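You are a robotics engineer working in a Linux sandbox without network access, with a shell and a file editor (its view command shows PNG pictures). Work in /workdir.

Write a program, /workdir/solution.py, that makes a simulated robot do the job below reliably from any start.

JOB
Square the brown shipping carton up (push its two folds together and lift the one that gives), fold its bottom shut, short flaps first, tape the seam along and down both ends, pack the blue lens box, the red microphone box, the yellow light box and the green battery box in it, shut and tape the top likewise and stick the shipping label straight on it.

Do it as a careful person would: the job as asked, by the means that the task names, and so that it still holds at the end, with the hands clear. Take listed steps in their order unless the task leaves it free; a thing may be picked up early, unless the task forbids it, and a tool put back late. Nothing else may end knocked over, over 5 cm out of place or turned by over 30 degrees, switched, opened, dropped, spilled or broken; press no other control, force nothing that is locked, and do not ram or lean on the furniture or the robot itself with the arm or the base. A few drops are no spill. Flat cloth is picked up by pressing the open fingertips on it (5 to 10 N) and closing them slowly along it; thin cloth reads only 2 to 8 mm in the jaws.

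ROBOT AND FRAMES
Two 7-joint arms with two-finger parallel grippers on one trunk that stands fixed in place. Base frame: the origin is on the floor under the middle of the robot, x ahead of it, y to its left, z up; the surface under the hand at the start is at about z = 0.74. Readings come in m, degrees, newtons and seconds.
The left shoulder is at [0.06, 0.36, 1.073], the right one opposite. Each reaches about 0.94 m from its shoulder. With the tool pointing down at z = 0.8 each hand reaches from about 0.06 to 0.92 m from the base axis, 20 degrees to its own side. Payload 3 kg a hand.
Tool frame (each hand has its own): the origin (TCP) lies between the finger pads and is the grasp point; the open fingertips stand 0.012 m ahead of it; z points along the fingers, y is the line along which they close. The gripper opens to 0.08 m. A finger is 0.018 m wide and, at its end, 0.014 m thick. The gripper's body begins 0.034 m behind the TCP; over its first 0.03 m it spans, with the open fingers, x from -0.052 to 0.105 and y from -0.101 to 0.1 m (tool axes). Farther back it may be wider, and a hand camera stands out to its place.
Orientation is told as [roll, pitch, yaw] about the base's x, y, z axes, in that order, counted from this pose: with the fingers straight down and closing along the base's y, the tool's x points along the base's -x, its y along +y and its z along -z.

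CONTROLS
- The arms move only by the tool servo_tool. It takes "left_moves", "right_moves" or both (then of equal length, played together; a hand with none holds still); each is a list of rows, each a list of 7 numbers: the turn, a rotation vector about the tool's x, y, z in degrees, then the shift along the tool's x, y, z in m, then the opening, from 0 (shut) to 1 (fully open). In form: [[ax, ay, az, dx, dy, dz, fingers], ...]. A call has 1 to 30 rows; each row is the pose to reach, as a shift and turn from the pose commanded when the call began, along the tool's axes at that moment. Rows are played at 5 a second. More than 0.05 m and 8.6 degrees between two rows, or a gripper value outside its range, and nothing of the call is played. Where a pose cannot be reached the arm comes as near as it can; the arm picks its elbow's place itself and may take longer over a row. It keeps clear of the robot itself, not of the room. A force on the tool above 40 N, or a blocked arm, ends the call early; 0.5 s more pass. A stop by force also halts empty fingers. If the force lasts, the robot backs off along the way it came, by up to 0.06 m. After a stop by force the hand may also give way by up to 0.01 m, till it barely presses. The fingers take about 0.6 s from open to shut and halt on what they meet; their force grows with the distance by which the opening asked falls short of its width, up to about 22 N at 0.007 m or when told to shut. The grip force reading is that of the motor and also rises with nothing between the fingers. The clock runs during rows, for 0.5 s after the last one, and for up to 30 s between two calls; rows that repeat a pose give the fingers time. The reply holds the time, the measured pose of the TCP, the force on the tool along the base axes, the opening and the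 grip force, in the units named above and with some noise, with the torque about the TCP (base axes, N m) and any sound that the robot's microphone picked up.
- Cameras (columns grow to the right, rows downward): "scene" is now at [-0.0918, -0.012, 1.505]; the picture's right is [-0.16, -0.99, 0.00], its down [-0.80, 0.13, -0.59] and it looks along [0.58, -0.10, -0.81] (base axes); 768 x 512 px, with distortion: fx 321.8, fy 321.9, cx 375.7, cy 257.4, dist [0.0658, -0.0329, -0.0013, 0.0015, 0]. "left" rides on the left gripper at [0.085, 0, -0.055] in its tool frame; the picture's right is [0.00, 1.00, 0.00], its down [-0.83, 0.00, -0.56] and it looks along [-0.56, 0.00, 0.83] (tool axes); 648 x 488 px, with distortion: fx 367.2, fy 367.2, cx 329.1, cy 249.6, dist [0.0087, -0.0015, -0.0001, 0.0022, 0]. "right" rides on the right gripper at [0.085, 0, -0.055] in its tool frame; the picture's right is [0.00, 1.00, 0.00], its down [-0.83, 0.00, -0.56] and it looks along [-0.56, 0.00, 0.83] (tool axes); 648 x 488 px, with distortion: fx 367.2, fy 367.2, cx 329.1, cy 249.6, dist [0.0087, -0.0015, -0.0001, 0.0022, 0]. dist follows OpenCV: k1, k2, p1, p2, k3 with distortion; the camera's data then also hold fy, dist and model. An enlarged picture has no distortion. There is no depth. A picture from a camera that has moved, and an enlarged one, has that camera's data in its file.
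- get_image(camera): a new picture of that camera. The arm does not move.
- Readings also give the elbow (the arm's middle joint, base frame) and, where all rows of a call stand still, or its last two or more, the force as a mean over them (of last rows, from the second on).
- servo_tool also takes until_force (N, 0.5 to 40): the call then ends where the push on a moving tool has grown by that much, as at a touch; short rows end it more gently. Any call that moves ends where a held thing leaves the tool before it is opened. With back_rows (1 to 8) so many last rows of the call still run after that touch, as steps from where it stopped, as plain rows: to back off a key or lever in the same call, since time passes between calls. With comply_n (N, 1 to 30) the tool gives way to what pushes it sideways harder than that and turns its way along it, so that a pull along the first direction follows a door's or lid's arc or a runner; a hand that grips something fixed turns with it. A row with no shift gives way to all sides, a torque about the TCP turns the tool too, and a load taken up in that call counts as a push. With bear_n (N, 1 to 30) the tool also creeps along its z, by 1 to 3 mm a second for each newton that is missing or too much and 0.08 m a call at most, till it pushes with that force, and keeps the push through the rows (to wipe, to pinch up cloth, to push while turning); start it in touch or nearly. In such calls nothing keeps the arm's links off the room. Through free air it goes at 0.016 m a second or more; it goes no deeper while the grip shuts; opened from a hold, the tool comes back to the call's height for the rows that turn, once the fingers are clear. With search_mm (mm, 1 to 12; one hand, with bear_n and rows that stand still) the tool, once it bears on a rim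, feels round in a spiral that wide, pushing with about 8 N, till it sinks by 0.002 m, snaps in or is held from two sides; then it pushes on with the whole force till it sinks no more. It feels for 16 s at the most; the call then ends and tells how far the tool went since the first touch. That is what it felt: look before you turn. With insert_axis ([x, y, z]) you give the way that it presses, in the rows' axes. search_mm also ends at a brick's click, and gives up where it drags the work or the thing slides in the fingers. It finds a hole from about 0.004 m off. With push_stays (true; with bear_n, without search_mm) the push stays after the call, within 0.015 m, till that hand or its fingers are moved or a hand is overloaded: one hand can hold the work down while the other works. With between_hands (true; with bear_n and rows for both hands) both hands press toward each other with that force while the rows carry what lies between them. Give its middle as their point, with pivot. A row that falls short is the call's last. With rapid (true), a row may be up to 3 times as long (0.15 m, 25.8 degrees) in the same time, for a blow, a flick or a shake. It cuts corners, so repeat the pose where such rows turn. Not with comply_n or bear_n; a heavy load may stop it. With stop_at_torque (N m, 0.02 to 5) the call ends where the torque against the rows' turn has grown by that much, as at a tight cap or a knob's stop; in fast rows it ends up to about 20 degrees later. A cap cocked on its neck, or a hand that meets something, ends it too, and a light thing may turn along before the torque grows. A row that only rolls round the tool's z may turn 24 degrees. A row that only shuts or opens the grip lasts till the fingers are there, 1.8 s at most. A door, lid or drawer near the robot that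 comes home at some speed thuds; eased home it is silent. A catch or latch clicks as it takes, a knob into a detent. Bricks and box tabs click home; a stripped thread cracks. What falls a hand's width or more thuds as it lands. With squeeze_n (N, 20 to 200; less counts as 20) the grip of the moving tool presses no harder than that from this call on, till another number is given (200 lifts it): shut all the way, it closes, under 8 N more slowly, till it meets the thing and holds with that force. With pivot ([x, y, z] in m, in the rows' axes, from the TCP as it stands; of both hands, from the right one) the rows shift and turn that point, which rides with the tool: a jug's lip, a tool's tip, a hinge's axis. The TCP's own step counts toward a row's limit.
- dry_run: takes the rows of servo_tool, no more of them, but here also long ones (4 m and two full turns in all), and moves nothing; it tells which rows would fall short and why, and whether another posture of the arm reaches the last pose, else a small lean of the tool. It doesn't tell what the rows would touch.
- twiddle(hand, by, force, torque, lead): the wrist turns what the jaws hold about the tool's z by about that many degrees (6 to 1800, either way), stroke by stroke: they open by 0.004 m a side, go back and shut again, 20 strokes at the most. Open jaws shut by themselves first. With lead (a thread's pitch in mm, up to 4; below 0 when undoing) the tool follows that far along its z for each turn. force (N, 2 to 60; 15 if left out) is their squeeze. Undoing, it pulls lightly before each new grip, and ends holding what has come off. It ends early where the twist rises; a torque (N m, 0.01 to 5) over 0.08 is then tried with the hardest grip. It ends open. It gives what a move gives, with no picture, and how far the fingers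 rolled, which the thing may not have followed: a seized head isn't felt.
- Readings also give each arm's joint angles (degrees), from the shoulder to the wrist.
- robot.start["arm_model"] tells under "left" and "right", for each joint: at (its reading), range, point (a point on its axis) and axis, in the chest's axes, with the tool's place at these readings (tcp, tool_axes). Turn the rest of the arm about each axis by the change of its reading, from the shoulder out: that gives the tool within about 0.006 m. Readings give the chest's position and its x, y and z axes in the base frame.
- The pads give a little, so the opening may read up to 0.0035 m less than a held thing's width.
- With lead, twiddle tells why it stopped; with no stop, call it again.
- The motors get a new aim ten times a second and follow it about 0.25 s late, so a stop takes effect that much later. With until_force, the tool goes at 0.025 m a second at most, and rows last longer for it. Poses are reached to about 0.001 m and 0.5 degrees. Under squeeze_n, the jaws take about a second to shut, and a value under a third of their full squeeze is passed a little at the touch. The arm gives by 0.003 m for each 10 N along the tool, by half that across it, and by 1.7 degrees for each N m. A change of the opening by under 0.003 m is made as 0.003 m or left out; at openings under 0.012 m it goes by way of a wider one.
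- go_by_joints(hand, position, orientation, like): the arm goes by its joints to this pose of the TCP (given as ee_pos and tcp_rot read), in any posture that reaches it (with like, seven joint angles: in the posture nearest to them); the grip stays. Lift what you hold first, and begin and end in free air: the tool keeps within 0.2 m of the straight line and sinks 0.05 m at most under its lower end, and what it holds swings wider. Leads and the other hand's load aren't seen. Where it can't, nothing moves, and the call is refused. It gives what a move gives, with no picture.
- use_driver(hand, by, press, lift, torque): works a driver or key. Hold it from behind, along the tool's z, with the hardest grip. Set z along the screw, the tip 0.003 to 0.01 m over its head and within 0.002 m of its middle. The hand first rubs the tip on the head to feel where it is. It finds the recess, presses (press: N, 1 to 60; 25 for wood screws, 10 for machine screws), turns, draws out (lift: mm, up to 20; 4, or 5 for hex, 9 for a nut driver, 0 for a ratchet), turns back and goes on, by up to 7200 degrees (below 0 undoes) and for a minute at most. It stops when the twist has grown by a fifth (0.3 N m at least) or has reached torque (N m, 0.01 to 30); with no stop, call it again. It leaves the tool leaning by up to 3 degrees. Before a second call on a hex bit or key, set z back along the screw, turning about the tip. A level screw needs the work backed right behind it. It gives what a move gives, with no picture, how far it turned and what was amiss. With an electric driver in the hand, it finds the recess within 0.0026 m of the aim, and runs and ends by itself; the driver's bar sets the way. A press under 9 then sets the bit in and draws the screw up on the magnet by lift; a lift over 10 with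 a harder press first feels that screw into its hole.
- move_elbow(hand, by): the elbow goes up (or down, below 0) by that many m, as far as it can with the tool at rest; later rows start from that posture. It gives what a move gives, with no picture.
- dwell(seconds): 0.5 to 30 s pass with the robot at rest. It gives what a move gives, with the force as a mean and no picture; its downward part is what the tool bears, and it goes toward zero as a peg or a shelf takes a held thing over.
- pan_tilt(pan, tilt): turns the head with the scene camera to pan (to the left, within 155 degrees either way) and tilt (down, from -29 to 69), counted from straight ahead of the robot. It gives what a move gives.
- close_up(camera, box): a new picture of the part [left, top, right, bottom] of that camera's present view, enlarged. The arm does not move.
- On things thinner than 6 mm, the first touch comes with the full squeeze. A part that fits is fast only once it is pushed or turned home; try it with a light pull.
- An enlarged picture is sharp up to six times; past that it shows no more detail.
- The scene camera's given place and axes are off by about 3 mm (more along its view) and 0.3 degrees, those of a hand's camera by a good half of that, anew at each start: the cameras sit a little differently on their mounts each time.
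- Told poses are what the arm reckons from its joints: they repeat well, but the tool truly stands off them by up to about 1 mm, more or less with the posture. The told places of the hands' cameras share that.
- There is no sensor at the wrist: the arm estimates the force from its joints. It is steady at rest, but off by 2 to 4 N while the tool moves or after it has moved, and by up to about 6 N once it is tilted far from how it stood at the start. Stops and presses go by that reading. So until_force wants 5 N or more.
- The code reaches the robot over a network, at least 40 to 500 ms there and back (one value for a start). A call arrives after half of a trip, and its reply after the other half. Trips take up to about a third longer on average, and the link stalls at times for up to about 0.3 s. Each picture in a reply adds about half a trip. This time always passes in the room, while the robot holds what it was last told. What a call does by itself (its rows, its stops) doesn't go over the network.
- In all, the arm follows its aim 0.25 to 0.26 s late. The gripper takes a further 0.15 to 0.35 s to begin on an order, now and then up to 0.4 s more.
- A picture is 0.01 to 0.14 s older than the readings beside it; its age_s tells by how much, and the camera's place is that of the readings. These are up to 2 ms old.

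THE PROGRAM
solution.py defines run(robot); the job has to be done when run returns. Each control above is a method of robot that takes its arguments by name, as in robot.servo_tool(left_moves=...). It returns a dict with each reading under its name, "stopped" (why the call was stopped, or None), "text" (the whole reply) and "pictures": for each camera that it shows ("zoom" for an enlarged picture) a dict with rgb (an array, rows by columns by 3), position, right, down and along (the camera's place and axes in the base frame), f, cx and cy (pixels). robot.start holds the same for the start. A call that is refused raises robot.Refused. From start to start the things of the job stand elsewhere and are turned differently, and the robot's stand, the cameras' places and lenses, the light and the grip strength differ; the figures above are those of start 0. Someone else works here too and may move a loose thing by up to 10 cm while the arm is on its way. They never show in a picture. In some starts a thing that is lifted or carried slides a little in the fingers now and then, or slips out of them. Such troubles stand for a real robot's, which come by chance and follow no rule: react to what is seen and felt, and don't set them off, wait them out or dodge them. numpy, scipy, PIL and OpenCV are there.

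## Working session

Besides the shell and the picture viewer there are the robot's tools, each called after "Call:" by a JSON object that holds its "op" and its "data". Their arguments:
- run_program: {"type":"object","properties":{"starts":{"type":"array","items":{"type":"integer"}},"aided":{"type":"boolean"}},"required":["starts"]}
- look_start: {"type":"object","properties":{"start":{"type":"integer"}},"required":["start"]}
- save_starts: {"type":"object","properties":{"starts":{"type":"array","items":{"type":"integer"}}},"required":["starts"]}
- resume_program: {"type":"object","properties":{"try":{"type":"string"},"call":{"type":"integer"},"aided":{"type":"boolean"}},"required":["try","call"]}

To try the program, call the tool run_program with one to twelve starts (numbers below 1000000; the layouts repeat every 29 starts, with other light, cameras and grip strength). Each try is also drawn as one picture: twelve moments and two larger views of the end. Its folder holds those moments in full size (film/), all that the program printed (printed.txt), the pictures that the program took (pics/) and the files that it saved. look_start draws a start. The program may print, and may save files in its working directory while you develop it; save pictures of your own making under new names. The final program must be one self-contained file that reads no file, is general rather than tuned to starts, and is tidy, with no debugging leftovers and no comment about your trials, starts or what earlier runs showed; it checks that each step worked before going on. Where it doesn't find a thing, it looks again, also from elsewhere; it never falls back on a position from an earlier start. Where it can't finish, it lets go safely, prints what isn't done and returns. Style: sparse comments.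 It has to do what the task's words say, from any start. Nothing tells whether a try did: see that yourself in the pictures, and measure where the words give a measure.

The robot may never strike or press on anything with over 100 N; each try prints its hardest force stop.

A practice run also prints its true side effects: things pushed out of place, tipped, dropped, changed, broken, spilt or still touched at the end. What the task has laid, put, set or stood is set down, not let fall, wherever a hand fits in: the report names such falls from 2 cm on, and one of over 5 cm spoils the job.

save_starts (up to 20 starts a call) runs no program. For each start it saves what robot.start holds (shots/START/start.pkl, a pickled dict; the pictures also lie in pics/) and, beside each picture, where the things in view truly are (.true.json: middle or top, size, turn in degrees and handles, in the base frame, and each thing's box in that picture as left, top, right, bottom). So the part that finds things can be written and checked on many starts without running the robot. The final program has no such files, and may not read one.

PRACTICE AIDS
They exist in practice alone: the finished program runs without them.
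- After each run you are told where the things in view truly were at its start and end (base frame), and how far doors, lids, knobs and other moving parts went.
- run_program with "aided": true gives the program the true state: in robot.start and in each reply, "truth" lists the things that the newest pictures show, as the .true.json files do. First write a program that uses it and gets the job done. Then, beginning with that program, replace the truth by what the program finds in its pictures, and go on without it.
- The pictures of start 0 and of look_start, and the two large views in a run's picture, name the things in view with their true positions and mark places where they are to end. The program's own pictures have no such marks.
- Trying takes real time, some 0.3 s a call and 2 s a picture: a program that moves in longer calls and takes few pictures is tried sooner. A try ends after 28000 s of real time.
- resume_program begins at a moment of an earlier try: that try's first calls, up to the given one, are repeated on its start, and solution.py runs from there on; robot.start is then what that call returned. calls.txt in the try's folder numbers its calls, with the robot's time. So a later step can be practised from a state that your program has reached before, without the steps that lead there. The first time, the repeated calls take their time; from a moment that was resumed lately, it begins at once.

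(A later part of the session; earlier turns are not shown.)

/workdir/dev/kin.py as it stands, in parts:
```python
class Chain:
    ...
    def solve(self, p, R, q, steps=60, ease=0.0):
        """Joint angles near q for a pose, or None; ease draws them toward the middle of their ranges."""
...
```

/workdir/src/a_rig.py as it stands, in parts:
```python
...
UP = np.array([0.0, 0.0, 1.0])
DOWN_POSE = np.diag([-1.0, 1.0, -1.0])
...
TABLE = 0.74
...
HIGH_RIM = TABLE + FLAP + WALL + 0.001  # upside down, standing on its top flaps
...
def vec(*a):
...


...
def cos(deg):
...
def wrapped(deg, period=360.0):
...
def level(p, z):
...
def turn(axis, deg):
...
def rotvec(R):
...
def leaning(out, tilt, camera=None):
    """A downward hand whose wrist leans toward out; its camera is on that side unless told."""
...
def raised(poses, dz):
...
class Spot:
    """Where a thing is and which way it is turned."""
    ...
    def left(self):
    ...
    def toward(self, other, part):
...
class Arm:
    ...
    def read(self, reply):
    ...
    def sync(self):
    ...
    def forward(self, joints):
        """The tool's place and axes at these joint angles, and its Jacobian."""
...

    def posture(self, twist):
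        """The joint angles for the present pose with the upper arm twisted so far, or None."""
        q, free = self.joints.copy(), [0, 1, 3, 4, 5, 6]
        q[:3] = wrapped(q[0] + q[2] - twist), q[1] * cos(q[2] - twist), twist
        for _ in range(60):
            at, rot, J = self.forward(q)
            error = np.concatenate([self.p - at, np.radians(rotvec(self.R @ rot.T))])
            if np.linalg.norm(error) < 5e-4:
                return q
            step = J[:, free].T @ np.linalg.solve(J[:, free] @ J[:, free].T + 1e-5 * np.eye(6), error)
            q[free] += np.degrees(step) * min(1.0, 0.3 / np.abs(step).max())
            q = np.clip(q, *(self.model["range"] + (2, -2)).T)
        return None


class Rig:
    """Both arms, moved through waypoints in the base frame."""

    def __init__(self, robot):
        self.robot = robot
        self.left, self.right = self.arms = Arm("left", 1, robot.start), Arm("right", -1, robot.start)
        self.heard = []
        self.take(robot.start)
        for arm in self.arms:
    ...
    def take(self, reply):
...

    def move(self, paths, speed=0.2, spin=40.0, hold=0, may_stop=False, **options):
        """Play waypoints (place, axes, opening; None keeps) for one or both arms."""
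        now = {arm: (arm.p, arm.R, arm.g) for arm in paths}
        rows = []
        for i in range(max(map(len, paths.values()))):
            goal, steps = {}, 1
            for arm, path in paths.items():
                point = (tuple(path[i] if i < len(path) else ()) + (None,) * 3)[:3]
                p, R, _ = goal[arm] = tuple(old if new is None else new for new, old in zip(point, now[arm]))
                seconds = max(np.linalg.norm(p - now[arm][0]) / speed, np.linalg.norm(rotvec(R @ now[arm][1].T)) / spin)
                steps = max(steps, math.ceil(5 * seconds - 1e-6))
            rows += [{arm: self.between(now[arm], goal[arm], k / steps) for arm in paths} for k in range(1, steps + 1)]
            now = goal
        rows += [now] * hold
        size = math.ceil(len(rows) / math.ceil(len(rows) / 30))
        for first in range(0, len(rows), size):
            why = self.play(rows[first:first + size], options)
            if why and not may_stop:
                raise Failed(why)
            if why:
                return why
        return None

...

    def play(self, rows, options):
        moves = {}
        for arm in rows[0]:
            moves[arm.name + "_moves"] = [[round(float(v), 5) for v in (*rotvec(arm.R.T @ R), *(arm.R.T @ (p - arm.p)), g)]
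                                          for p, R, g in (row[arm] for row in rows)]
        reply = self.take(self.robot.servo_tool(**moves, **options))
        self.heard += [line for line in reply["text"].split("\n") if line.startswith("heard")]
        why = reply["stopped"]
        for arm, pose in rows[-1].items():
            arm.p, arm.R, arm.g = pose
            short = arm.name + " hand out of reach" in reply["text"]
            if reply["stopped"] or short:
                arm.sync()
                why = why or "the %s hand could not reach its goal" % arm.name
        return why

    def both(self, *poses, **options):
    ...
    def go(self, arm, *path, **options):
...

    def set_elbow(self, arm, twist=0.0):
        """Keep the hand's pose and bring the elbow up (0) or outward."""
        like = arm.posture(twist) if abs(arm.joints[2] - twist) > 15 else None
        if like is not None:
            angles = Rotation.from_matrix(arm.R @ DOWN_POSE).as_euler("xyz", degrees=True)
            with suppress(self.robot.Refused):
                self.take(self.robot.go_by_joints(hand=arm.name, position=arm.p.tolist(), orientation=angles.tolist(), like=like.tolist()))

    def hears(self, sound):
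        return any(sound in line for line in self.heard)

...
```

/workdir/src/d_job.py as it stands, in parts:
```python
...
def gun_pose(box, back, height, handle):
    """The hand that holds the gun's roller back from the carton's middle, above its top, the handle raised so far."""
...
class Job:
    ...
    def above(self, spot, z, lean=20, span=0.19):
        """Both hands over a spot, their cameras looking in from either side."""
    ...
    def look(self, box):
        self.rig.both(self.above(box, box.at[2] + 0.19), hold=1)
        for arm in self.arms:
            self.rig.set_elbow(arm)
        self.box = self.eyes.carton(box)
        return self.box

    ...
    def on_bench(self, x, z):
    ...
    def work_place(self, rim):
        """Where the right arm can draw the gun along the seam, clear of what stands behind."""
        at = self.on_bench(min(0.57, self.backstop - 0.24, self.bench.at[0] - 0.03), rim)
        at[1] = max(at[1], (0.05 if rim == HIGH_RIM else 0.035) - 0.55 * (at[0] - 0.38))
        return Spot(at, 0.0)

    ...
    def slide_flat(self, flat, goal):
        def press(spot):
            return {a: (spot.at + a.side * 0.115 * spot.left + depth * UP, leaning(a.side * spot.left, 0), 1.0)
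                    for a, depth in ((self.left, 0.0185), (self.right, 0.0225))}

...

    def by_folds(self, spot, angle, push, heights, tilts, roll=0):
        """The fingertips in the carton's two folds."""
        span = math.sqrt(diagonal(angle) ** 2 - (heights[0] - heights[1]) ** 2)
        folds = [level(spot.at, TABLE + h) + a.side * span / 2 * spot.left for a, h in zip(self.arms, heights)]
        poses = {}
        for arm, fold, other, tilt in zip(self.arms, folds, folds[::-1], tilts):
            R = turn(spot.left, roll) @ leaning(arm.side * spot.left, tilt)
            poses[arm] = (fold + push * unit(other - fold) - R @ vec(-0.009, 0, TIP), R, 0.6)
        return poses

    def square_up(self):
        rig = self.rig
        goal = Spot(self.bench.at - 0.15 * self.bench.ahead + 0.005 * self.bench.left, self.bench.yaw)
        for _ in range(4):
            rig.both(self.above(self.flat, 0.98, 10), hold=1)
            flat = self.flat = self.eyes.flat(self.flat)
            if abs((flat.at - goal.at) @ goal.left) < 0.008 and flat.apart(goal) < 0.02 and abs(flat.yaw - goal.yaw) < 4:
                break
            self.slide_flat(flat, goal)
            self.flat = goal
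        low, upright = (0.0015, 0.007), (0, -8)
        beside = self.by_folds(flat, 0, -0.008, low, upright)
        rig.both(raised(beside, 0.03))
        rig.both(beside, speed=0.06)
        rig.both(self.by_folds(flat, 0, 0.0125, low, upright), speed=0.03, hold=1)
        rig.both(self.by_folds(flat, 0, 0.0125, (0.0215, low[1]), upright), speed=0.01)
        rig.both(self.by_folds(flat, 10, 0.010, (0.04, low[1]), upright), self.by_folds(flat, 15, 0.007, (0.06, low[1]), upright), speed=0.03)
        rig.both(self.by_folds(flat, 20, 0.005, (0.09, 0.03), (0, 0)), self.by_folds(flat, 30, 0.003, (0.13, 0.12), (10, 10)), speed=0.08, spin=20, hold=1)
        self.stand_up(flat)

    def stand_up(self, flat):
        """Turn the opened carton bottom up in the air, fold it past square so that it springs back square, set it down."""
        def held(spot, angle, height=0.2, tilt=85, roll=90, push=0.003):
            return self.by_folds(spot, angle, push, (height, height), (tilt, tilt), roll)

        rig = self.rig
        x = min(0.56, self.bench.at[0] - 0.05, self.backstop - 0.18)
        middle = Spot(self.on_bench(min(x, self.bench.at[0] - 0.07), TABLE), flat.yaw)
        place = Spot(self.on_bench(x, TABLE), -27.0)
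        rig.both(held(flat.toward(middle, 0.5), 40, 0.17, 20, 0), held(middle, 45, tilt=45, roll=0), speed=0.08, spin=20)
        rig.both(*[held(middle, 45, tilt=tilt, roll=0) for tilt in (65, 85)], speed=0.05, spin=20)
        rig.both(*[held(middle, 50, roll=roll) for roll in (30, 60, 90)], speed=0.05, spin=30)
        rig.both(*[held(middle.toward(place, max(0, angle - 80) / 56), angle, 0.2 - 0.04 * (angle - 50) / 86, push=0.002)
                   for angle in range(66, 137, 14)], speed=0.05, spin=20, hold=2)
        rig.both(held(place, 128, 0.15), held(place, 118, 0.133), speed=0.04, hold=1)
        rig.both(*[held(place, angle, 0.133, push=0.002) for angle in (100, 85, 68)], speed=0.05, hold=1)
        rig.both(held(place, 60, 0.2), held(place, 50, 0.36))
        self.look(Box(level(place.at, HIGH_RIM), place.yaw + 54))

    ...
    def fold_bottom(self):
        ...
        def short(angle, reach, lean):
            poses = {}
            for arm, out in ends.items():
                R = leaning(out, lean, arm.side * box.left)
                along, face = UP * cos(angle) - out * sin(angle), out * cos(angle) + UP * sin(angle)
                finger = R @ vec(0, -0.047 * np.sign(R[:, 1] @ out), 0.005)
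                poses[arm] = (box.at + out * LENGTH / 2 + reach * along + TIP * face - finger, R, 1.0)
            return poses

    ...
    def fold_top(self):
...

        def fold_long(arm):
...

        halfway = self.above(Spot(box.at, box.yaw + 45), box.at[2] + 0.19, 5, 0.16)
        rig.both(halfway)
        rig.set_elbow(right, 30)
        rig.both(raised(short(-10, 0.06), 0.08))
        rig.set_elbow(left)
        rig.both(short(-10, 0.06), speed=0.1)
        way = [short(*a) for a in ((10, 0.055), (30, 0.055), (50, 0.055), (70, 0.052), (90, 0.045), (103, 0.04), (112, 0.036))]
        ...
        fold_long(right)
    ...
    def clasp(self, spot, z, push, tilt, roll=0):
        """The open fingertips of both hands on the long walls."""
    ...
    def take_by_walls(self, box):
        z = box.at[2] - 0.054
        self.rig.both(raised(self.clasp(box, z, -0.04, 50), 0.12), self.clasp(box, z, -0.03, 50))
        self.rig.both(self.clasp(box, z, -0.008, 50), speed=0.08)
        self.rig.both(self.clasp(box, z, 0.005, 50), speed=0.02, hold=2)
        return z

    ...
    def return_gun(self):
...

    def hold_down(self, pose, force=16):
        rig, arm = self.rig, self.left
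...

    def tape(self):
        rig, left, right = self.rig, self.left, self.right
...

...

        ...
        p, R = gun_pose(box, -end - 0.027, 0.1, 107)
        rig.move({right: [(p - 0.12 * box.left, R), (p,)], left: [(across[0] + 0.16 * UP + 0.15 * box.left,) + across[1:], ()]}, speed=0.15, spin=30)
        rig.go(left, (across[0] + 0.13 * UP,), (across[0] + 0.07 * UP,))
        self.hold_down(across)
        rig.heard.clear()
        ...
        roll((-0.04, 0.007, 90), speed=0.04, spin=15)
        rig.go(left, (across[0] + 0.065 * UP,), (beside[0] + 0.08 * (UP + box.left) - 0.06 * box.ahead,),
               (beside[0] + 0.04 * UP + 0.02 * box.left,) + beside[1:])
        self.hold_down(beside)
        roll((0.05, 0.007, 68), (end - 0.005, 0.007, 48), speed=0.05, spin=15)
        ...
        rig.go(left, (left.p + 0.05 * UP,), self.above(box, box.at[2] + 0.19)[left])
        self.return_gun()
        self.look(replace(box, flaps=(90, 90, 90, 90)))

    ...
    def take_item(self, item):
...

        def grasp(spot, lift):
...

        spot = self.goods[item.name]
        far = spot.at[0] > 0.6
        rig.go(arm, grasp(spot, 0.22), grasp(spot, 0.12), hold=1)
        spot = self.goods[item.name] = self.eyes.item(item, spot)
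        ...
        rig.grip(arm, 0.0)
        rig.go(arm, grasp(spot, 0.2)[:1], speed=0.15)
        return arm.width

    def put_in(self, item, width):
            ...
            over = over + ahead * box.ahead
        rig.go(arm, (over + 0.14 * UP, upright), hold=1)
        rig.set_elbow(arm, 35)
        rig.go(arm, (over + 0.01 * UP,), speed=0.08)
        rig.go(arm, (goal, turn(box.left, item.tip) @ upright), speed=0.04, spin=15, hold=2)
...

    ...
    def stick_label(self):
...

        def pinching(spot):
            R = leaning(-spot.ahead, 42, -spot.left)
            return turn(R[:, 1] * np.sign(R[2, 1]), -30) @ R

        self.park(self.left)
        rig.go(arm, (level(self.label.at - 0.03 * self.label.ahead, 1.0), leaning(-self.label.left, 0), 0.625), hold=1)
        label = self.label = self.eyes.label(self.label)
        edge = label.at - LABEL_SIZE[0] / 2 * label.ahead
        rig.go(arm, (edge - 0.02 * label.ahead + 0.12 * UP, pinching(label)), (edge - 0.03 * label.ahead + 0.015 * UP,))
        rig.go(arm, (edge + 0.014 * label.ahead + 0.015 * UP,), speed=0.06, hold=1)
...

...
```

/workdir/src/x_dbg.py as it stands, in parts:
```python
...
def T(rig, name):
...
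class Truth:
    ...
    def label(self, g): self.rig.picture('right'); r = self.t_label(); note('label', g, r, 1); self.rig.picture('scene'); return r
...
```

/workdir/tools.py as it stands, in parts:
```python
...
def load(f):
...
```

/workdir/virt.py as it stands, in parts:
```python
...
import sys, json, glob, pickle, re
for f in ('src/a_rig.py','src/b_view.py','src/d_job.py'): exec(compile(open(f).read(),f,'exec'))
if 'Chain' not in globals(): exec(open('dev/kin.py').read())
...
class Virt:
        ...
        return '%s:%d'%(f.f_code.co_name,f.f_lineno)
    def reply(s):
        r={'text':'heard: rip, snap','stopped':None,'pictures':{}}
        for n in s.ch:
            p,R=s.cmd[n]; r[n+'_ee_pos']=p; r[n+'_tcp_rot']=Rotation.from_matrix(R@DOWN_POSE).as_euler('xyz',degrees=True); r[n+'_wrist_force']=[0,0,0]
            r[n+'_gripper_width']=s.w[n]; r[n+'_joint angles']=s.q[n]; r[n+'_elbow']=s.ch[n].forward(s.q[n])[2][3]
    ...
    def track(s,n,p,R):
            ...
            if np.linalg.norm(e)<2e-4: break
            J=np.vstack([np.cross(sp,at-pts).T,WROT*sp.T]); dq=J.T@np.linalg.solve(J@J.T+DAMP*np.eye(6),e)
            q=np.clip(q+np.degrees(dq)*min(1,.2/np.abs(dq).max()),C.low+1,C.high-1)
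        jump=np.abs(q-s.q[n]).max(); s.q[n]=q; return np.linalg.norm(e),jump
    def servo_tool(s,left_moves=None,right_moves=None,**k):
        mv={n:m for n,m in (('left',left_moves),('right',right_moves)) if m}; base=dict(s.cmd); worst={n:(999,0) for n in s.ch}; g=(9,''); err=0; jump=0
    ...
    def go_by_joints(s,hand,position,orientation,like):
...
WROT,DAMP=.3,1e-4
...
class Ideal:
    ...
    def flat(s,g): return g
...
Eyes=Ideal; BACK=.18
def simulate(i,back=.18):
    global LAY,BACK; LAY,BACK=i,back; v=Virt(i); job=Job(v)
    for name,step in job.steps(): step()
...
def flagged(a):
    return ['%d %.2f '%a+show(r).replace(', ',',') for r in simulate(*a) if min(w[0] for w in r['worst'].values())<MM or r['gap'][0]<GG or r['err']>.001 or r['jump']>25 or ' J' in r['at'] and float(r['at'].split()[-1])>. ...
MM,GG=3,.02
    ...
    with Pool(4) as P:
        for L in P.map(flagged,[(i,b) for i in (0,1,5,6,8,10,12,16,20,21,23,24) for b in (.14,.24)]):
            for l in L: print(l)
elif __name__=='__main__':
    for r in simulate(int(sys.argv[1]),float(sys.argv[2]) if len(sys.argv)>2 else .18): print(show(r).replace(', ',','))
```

```bash
cd /workdir && python3 - <<'E'
s=open('virt.py').read()
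s=s.replace('''dq=J.T@np.linalg.solve(J@J.T+DAMP*np.eye(6),e)
''','''dq=J.T@np.linalg.solve(J@J.T+DAMP*np.eye(6),e)
            stuck=((q>C.high-1.5)&(dq>0))|((q<C.low+1.5)&(dq<0))
            if stuck.any(): J[:,stuck]=0; dq=J.T@np.linalg.solve(J@J.T+DAMP*np.eye(6),e)
''')
s=s.replace("def simulate(i,back=.18):\n    global LAY,BACK; LAY,BACK=i,back;","BACKS=json.load(open('back.json'))\ndef simulate(i,back=0):\n    global LAY,BACK; LAY,BACK=i,BACKS[str(i)]+back;")
s=s.replace("[(i,b) for i in (0,1,5,6,8,10,12,16,20,21,23,24) for b in (.14,.24)]","[(i,-.005) for i in range(29)]").replace("Pool(4)","Pool(2)").replace("else .18)","else 0)")
open('virt.py','w').write(s)
s=open('src/d_job.py').read()
s=s.replace('''        at = self.on_bench(min(0.57, self.backstop - 0.24, self.bench.at[0] - 0.03), rim)
        at[1] = max(at[1], (0.05 if rim == HIGH_RIM else 0.035) - 0.55 * (at[0] - 0.38))
''','''        at = self.on_bench(min(0.56, self.backstop - (0.21 if rim == HIGH_RIM else 0.24), self.bench.at[0]), rim)
        at[1] = np.clip(0.06 - 0.55 * (at[0] - 0.38), at[1] - 0.04, at[1] + 0.07) if at[0] < 0.5 else np.clip(0, at[1] - 0.04, at[1] + 0.04)
''')
s=s.replace("goal = Spot(self.bench.at - 0.15 * self.bench.ahead + 0.005 * self.bench.left, self.bench.yaw)","back = np.clip(self.bench.at[0] - 0.38, 0.125, 0.15)\n        goal = Spot(self.bench.at - back * self.bench.ahead + 0.005 * self.bench.left, self.bench.yaw)")
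s=s.replace("rig.both(held(place, 60, 0.2), held(place, 50, 0.36))","rig.both(held(place, 60, 0.2), held(place, 55, 0.24))")
s=s.replace("x = min(0.56, self.bench.at[0] - 0.05, self.backstop - 0.18)","x = min(0.56, self.bench.at[0] - 0.03, self.backstop - 0.18)")
s=s.replace("turn(R[:, 1] * np.sign(R[2, 1]), -30) @ R","turn(R[:, 1] * np.sign(R[2, 1]), -45) @ R")
s=s.replace('''        rig.go(arm, (level(self.label.at - 0.03 * self.label.ahead, 1.0), leaning(-self.label.left, 0), 0.625), hold=1)
''','''        rig.go(arm, (box.at + 0.19 * UP - 0.06 * box.left, pinching(box), 0.625), (self.label.at - 0.03 * self.label.ahead + 0.14 * UP,), hold=1)
''')
s=s.replace("rig.go(arm, (edge - 0.02 * label.ahead + 0.12 * UP, pinching(label)), (edge - 0.03 * label.ahead + 0.015 * UP,))","rig.go(arm, (edge - 0.02 * label.ahead + 0.06 * UP, pinching(label)), (edge - 0.02 * label.ahead + 0.015 * UP,))")
s=s.replace("left: [(across[0] + 0.16 * UP + 0.15 * box.left,) + across[1:], ()]}","left: [(across[0] + 0.16 * UP + 0.1 * box.left + 0.04 * box.ahead,) + across[1:], ()]}")
s=s.replace("(beside[0] + 0.08 * (UP + box.left) - 0.06 * box.ahead,)","(beside[0] + 0.075 * UP + 0.04 * box.left - 0.05 * box.ahead,)")
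s=s.replace('''        self.return_gun()
''','''        rig.go(right, gun_pose(box, 0, 0.09, 90))
        self.return_gun()
''')
open('src/d_job.py','w').write(s)
E
cat > va.sh <<'E'
python3 virt.py all > v/t.txt; sed 's/  */ /g' v/t.txt | awk '{k=$3; e=$NF; n[k]++; if(e>.001){m[k]++; l[k]=l[k]" "$1}; if(!(k in w)||e>w[k]){w[k]=e; s[k]=$0}} END{for(k in n) print n[k], m[k]+0, s[k], "|", l[k]}' | sort -k5,5 | cut -c1-210
E
sh va.sh
```

```text
3 3 0 -0.01 carry_to:226 L[121,-57,-108,145,-20,10,-71] R[19,11,2,139,83,46,-139] m L1/q6 R35/q4 gap 0.228 hand-hand jump 5 err 0.0124 |  0 18 26
2 0 6 -0.01 fold_bottom:145 L[32,33,3,98,-2,50,-27] R[-3,-14,41,160,17,31,-95] m L57/q2 R2/q4 gap 0.066 hand-hand jump 8 err 0.0002 | 
20 0 23 -0.01 fold_bottom:147 L[29,53,-3,59,25,87,-42] R[137,11,-94,153,75,2,-147] m L44/q2 R12/q4 gap 0.082 hand-hand jump 62 err 0.0003 | 
10 0 3 -0.01 fold_bottom:148 L[22,35,7,66,-4,79,-34] R[27,-22,7,140,3,63,-85] m L53/q2 R16/q4 gap 0.097 hand-hand jump 43 err 0.0002 | 
1 1 24 -0.01 fold_top:188 L[11,-1,32,134,1,47,42] R[22,62,18,34,-6,101,-147] m L31/q4 R27/q4 gap 0.053 j7-fore2 jump 15 err 0.0062 |  24
7 0 28 -0.01 fold_top:189 Jl 0.045 L[52,-12,0,146,0,45,52] R[6,39,35,81,-10,81,-140] m L999/q0 R999/q0 gap 0.098 j7-fore2 jump 0 err 0.0002 | 
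1 1 24 -0.01 fold_top:190 L[43,8,0,137,0,35,43] R[23,66,13,38,-2,93,-149] m L36/q4 R20/q4 gap 0.049 j7-fore2 jump 7 err 0.0026 |  24
2 0 3 -0.01 fold_top:192 L[46,22,-5,130,-8,23,49] R[15,62,23,58,-5,90,-148] m L41/q4 R37/q2 gap 0.018 j7-fore2 jump 4 err 0.0002 | 
2 0 24 -0.01 fold_top:193 L[41,3,-1,129,-2,46,42] R[21,52,15,51,0,97,-147] m L43/q4 R40/q2 gap 0.012 j7-fore2 jump 9 err 0.0001 | 
5 0 0 -0.01 look:37 L[27,-19,-11,147,21,48,-88] R[-96,40,115,146,-23,47,-52] m L27/q4 R28/q4 gap 0.288 fore2-j7 jump 25 err 0.0002 | 
46 0 0 -0.01 look:39 Jr 0.035 L[19,-18,-3,134,21,60,-84] R[14,-18,0,134,22,61,-86] m L999/q0 R999/q0 gap 0.296 fore2-fore2 jump 0 err 0.0002 | 
2 0 12 -0.01 put_in:351 L[26,15,18,111,-23,74,-36] R[10,-18,-8,140,21,58,-99] m L29/q4 R999/q0 gap 0.137 j7-fore2 jump 28 err 0.0001 | 
10 0 18 -0.01 return_gun:262 L[25,-34,-13,159,16,51,-86] R[55,9,-40,162,28,12,-11] m L999/q0 R9/q4 gap 0.235 fore2-cam jump 31 err 0.0002 | 
12 0 0 -0.01 return_gun:265 L[27,-19,-11,147,21,48,-88] R[39,-42,-37,157,-27,62,25] m L999/q0 R7/q4 gap 0.411 fore2-fore2 jump 38 err 0.0002 | 
1 0 2 -0.01 slide_flat:68 L[38,45,-16,99,18,39,-76] R[52,50,-36,99,39,45,-95] m L54/q2 R49/q2 gap 0.001 fore2-fore2 jump 4 err 0.0000 | 
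1 0 2 -0.01 slide_flat:69 L[37,48,-15,97,19,37,-76] R[51,53,-34,97,41,43,-96] m L50/q2 R46/q2 gap -0.001 fore2-fore2 jump 1 err 0.0001 | 
1 0 2 -0.01 slide_flat:70 L[41,34,-14,126,21,22,-80] R[65,41,-34,121,44,31,-92] m L47/q4 R47/q2 gap -0.004 fore2-fore2 jump 3 err 0.0002 | 
1 0 2 -0.01 slide_flat:71 L[43,29,-16,128,19,25,-78] R[68,37,-37,122,41,34,-90] m L46/q4 R51/q4 gap -0.002 fore2-fore2 jump 2 err 0.0000 | 
1 0 10 -0.01 square_up:101 L[51,-6,-18,162,19,20,-74] R[-107,19,115,168,-22,20,-60] m L12/q4 R6/q4 gap 0.254 fore2-fore2 jump 27 err 0.0002 | 
3 0 11 -0.01 square_up:96 L[35,14,-13,160,23,8,-91] R[-5,18,31,150,-43,24,-23] m L10/q4 R17/q4 gap 0.219 fore2-j7 jump 25 err 0.0002 | 
2 0 10 -0.01 stand_up:116 L[42,47,-32,106,90,117,-61] R[-84,98,75,151,96,0,-113] m L27/q4 R1/q2 gap 0.252 hand-hand jump 32 err 0.0002 | 
1 0 10 -0.01 stand_up:118 L[39,51,-32,103,89,118,-63] R[-88,92,69,155,79,7,-99] m L47/q2 R1/q2 gap 0.262 hand-hand jump 4 err 0.0001 | 
4 0 18 -0.01 stand_up:120 L[31,38,-36,108,76,124,-60] R[59,-24,-59,173,108,64,-79] m L52/q2 R1/q4 gap 0.404 elbow-fore jump 17 err 0.0002 | 
21 3 0 -0.01 take_by_walls:218 L[136,-46,-108,162,7,-32,-63] R[12,23,-4,122,53,68,-145] m L1/q6 R51/q4 gap 0.298 hand-hand jump 29 err 0.0167 |  0 18 26
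3 3 0 -0.01 take_by_walls:219 L[142,-45,-111,159,6,-32,-59] R[14,22,-3,124,55,67,-144] m L1/q6 R49/q4 gap 0.254 hand-hand jump 2 err 0.0163 |  0 18 26
3 3 0 -0.01 take_by_walls:220 L[145,-45,-112,156,7,-32,-59] R[14,21,-2,125,56,66,-144] m L1/q6 R49/q4 gap 0.228 hand-hand jump 0 err 0.0155 |  0 18 26
3 0 12 -0.01 take_item:335 L[4,11,-8,142,29,2,-208] R[10,-18,-8,140,21,58,-99] m L1/q7 R999/q0 gap 0.406 fore2-fore2 jump 12 err 0.0002 | 
2 0 12 -0.01 take_item:337 L[-16,24,12,140,26,-10,-208] R[10,-18,-8,140,21,58,-99] m L1/q7 R999/q0 gap 0.551 fore2-fore2 jump 14 err 0.0002 | 
2 0 12 -0.01 take_item:338 L[-18,32,15,138,24,-15,-208] R[10,-18,-8,140,21,58,-99] m L1/q7 R999/q0 gap 0.572 fore2-fore2 jump 2 err 0.0000 | 
2 0 12 -0.01 take_item:339 L[-18,32,15,138,24,-15,-208] R[10,-18,-8,140,21,58,-99] m L1/q7 R999/q0 gap 0.583 fore2-fore2 jump 0 err 0.0000 | 
4 0 1 -0.01 take_item:340 L[-7,-38,14,171,-26,49,-73] R[23,-31,-13,152,16,55,-87] m L1/q4 R999/q0 gap 0.438 j7-fore2 jump 13 err 0.0002 | 
1 0 12 -0.01 tape:291 L[-60,-8,104,145,-18,19,62] R[1,35,20,90,91,69,72] m L25/q4 R999/q0 gap 0.163 hand-hand jump 29 err 0.0001 | 
14 0 4 -0.01 tape:298 L[20,7,9,142,68,32,-122] R[-14,20,36,126,100,69,34] m L14/q4 R999/q0 gap 0.034 hand-hand jump 36 err 0.0002 | 
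3 0 18 -0.01 tape:301 L[36,-4,-5,151,67,32,-118] R[12,-45,47,172,145,75,7] m L999/q0 R1/q4 gap 0.090 fore2-hand jump 1 err 0.0000 | 
26 0 0 -0.01 tape:302 L[28,7,2,137,63,34,-113] R[47,-17,-5,172,129,73,-37] m L999/q0 R1/q4 gap 0.118 wrist-hand jump 8 err 0.0002 | 
9 0 0 -0.01 tape:304 L[28,7,2,137,63,34,-113] R[45,-18,-8,168,123,70,-16] m L999/q0 R2/q4 gap 0.133 wrist-hand jump 2 err 0.0001 | 
1 0 18 -0.01 tape:307 L[50,6,-18,152,88,31,-139] R[80,-31,-22,166,140,48,-8] m L999/q0 R2/q4 gap 0.118 wrist-hand jump 3 err 0.0000 | 
```

```bash
cd /workdir && python3 - <<'E'
s=open('src/a_rig.py').read()
a=s.index('    def posture'); b=s.index('class Rig:')
s=s[:a]+'''    def posture(self, twist):
        """Joint angles for the commanded pose with the upper arm twisted so far and the wrist bent, or None."""
        now, free = self.joints, [0, 1, 3, 4, 5, 6]
        for roll in (now[4], 90, -90):
            q = vec(wrapped(now[0] + now[2] - twist), now[1] * cos(now[2] - twist), twist, now[3], roll, max(30, now[5]), now[6] + now[4] - roll)
            for _ in range(50):
                q = np.clip(q, *(self.model["range"] + (2, -2)).T)
                at, rot, J = self.forward(q)
                error, J = np.concatenate([self.p - at, np.radians(rotvec(self.R @ rot.T))]), J[:, free]
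                if np.linalg.norm(error) < 5e-4 and q[5] > 0:
                    return q
                step = J.T @ np.linalg.solve(J @ J.T + 1e-5 * np.eye(6), error)
                q[free] += np.degrees(step) * 0.3 / max(0.3, np.abs(step).max())
        return None


'''+s[b:]
a=s.index('    def set_elbow'); b=s.index('    def hears')
s=s[:a]+'''    def ready(self, *poses, twist=0.0, **options):
        """Go through free air, then bring each elbow up (twist 0) or outward for the work that follows."""
        self.both(*poses, hold=1, slack=0.05, **options)
        for arm, pose in poses[-1].items():
            short = np.linalg.norm(pose[0] - arm.at) > 0.003
            if short or abs(arm.joints[2] - twist) > 15 or arm.joints[5] < 0:
                arm.p, arm.R = pose[:2]
                like = arm.posture(twist)
                angles = Rotation.from_matrix(arm.R @ DOWN_POSE).as_euler("xyz", degrees=True)
                with suppress(self.robot.Refused):
                    if like is not None:
                        self.take(self.robot.go_by_joints(hand=arm.name, position=arm.p.tolist(), orientation=angles.tolist(), like=like.tolist()))
                if np.linalg.norm(arm.p - arm.at) > 0.003:
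                    arm.sync()

    def bear(self, poses, force):
        """Bring fingertips down on something, and on until they press with about that force."""
        free = {arm: arm.force[2] for arm in poses}
        self.both(raised(poses, 0.01), speed=0.06)
        self.both(poses, speed=0.015, hold=1)
        for _ in range(3):
            missing = {arm: force - arm.force[2] + free[arm] for arm in poses}
            if max(map(abs, missing.values())) < 3:
                break
            self.both({arm: (arm.p - np.clip(0.0004 * lack, -0.003, 0.003) * UP,) for arm, lack in missing.items()}, speed=0.015, hold=1)

'''+s[b:]
s=s.replace("hold=0, may_stop=False, **options):","hold=0, slack=0.006, may_stop=False, **options):")
s=s.replace("why = self.play(rows[first:first + size], options)","why = self.play(rows[first:first + size], slack, options)")
s=s.replace("def play(self, rows, options):","def play(self, rows, slack, options):")
s=s.replace('''            short = arm.name + " hand out of reach" in reply["text"]
            if reply["stopped"] or short:
                arm.sync()
                why = why or "the %s hand could not reach its goal" % arm.name
''','''            if reply["stopped"] or arm.name + " hand out of reach" in reply["text"]:
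                arm.sync()
                if np.linalg.norm(arm.p - pose[0]) > slack:
                    why = why or "the %s hand could not reach its goal" % arm.name
''')
open('src/a_rig.py','w').write(s)

s=open('src/d_job.py').read()
s=s.replace('''        self.rig.both(self.above(box, box.at[2] + 0.19), hold=1)
        for arm in self.arms:
            self.rig.set_elbow(arm)
''','''        self.rig.ready(self.above(box, box.at[2] + 0.19))
''')
a=s.index("        at = self.on_bench(min(0.56"); b=s.index("        return Spot(at, 0.0)")
s=s[:a]+'''        at = self.on_bench(min(0.54, self.backstop - (0.21 if rim == HIGH_RIM else 0.24), self.bench.at[0]), rim)
        at[1] = np.clip(max(0.03, 0.07 - 0.55 * (at[0] - 0.38)), at[1] - 0.04, at[1] + 0.07)
'''+s[b:]
a=s.index("        def press(spot):"); b=s.index("    def by_folds")
s=s[:a]+'''        def press(spot, heights):
            return {a: (level(spot.at, z) + a.side * 0.115 * spot.left, leaning(a.side * spot.left, 8), 1.0) for a, z in zip(self.arms, heights)}

        heights = TABLE + 0.0215, TABLE + 0.0255
        self.rig.both(raised(press(flat, heights), 0.03))
        self.rig.bear(press(flat, heights), 9)
        heights = [a.p[2] for a in self.arms]
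        self.rig.both(*[press(flat.toward(goal, k / 3), heights) for k in (1, 2, 3)], speed=0.08, spin=15, hold=1)
        self.rig.both(raised(press(goal, heights), 0.03), speed=0.1)

'''+s[b:]
s=s.replace("rig.both(self.above(self.flat, 0.98, 10), hold=1)","rig.ready(self.above(replace(self.flat, at=self.flat.at + 0.03 * self.flat.ahead), 0.98, 10))")
s=s.replace('''        rig.both(raised(beside, 0.03))
        rig.both(beside, speed=0.06)
        rig.both(self.by_folds(flat, 0, 0.0125, low, upright), speed=0.03, hold=1)
        rig.both(self.by_folds(flat, 0, 0.0125, (0.0215, low[1]), upright), speed=0.01)
        rig.both(self.by_folds(flat, 10, 0.010,''','''        rig.both(raised(beside, 0.03), slack=0.03)
        rig.both(beside, speed=0.06, hold=1)
        free, push = self.squeeze(flat), 0.009
        for _ in range(3):
            rig.both(self.by_folds(flat, 0, push, low, upright), speed=0.012, hold=1)
            missing = 26 - (self.squeeze(flat) - free)
            if abs(missing) < 2.5:
                break
            push += np.clip(0.0004 * missing, -0.003, 0.003)
        rig.both(self.by_folds(flat, 0, push, (0.0215, low[1]), upright), speed=0.01)
        rig.both(self.by_folds(flat, 10, 0.010,''')
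s=s.replace('''    def square_up(self):''','''    def squeeze(self, spot):
        return (self.left.force - self.right.force) @ spot.left / 2

    def square_up(self):''')
s=s.replace('''                R = leaning(out, lean, arm.side * box.left)
''','''                R = leaning(out, lean * (1.3 if arm is self.left else 0.5), arm.side * box.left)
''')
s=s.replace('''        rig.both(halfway)
        rig.set_elbow(right, 30)
        rig.both(raised(short(-10, 0.06), 0.08))
        rig.set_elbow(left)
''','''        rig.ready(halfway, twist=15)
        rig.ready({right: raised(short(-10, 0.06), 0.08)[right]}, twist=30)
        rig.ready({left: raised(short(-10, 0.06), 0.08)[left]})
''')
s=s.replace('''        self.rig.both(raised(self.clasp(box, z, -0.04, 50), 0.12), self.clasp(box, z, -0.03, 50))
        self.rig.both(self.clasp(box, z, -0.008, 50), speed=0.08)
''','''        self.rig.ready(raised(self.clasp(box, z, -0.04, 50), 0.13))
        self.rig.both(self.clasp(box, z, -0.03, 50), self.clasp(box, z, -0.01, 50), speed=0.12)
''')
a=s.index("    def hold_down"); b=s.index("    def tape(self)")
s=s[:a]+s[b:]
s=s.replace("self.hold_down(across)","rig.bear({left: across}, 16)").replace("self.hold_down(beside)","rig.bear({left: beside}, 16)")
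s=s.replace("0.075 * UP + 0.04 * box.left - 0.05 * box.ahead","0.075 * UP + 0.06 * box.left - 0.05 * box.ahead")
s=s.replace("far = spot.at[0] > 0.6\n        rig.go(arm, grasp(spot, 0.22), grasp(spot, 0.12), hold=1)","far = spot.at[0] > 0.69\n        rig.ready({arm: grasp(spot, 0.2)}, {arm: grasp(spot, 0.12)}, twist=30)")
s=s.replace("rig.go(arm, grasp(spot, 0.2)[:1], speed=0.15)","rig.go(arm, grasp(spot, 0.2)[:1], speed=0.15, slack=0.03)")
s=s.replace('''        rig.go(arm, (over + 0.14 * UP, upright), hold=1)
        rig.set_elbow(arm, 35)
''','''        rig.ready({arm: (over + 0.14 * UP, upright)}, twist=35)
''')
open('src/d_job.py','w').write(s)
s=open('virt.py').read()
s=s.replace("r[n+'_wrist_force']=[0,0,0]","r[n+'_wrist_force']=s.force(n)")
s=s.replace("    def reply(s):","""    def force(s,n):
        f=sys._getframe(1); L={}
        while f: L.setdefault(f.f_code.co_name,f.f_locals); f=f.f_back
        if 'bear' in L: return [0,0,L['bear']['force']]
        if 'square_up' in L and 'push' in L['square_up']: return 26*L['square_up']['flat'].left*(1 if n=='left' else -1)
        return [0,0,0]
    def reply(s):""")
s=s.replace("or r['jump']>25 or ' J' in r['at'] and float(r['at'].split()[-1])>.03","or r['jump']>35 or ' J' in r['at'] and float(r['at'].split()[-1])>.05")
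open('virt.py','w').write(s)
E
sh va.sh
```

```text
19 0 6 -0.01 look:37 Jl 0.135 L[18,-12,0,140,26,48,-89] R[83,-35,-67,142,-18,48,-60] m L999/q0 R999/q0 gap 0.317 fore2-hand jump 0 err 0.0001 | 
6 0 1 -0.01 return_gun:269 L[7,-27,-1,142,21,65,-93] R[-29,15,47,156,-40,18,54] m L999/q0 R15/q4 gap 0.217 fore2-cam jump 40 err 0.0002 | 
11 0 4 -0.01 return_gun:272 L[33,-19,-20,146,18,48,-87] R[-125,43,136,154,-32,63,35] m L999/q0 R10/q4 gap 0.377 fore2-fore2 jump 54 err 0.0002 | 
1 0 6 -0.01 square_up:109 L[36,-2,1,157,23,21,-78] R[-37,-22,62,167,59,34,-117] m L17/q4 R4/q4 gap 0.197 fore2-fore2 jump 43 err 0.0002 | 
4 0 18 -0.01 stand_up:128 L[27,36,-31,108,74,122,-59] R[54,-21,-54,173,109,67,-78] m L54/q2 R1/q4 gap 0.420 hand-hand jump 75 err 0.0002 | 
5 0 0 -0.01 take_by_walls:225 L[107,-40,-63,164,44,-18,-78] R[6,9,0,121,47,78,-133] m L10/q4 R53/q4 gap 0.321 hand-hand jump 35 err 0.0001 | 
2 0 14 -0.01 take_item:331 L[-15,-22,31,171,-29,36,-57] R[15,-20,-12,142,19,58,-97] m L2/q4 R999/q0 gap 0.219 j7-fore2 jump 8 err 0.0002 | 
2 0 14 -0.01 take_item:336 L[-9,-38,28,169,-14,51,-73] R[15,-20,-12,142,19,58,-97] m L2/q4 R999/q0 gap 0.422 j7-fore2 jump 17 err 0.0002 | 
2 0 1 -0.01 tape:294 L[40,-3,-18,154,68,34,-128] R[-4,17,36,128,110,65,30] m L1/q4 R999/q0 gap 0.034 hand-hand jump 20 err 0.0001 | 
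1 0 18 -0.01 tape:297 L[31,-6,-2,151,65,33,-116] R[5,-50,56,171,149,78,13] m L999/q0 R2/q4 gap 0.092 fore2-hand jump 2 err 0.0000 | 
20 0 0 -0.01 tape:298 L[36,4,-9,139,62,36,-114] R[0,-22,50,171,140,83,-28] m L999/q0 R1/q4 gap 0.120 wrist-hand jump 4 err 0.0002 | 
2 0 18 -0.01 tape:300 L[31,-6,-2,151,65,33,-116] R[46,-21,10,170,142,67,-19] m L999/q0 R1/q4 gap 0.137 wrist-hand jump 2 err 0.0001 | 
1 0 18 -0.01 tape:303 L[31,-6,-2,151,65,33,-116] R[50,-38,5,162,130,50,17] m L999/q0 R2/q4 gap 0.104 fore2-hand jump 4 err 0.0000 | 
```

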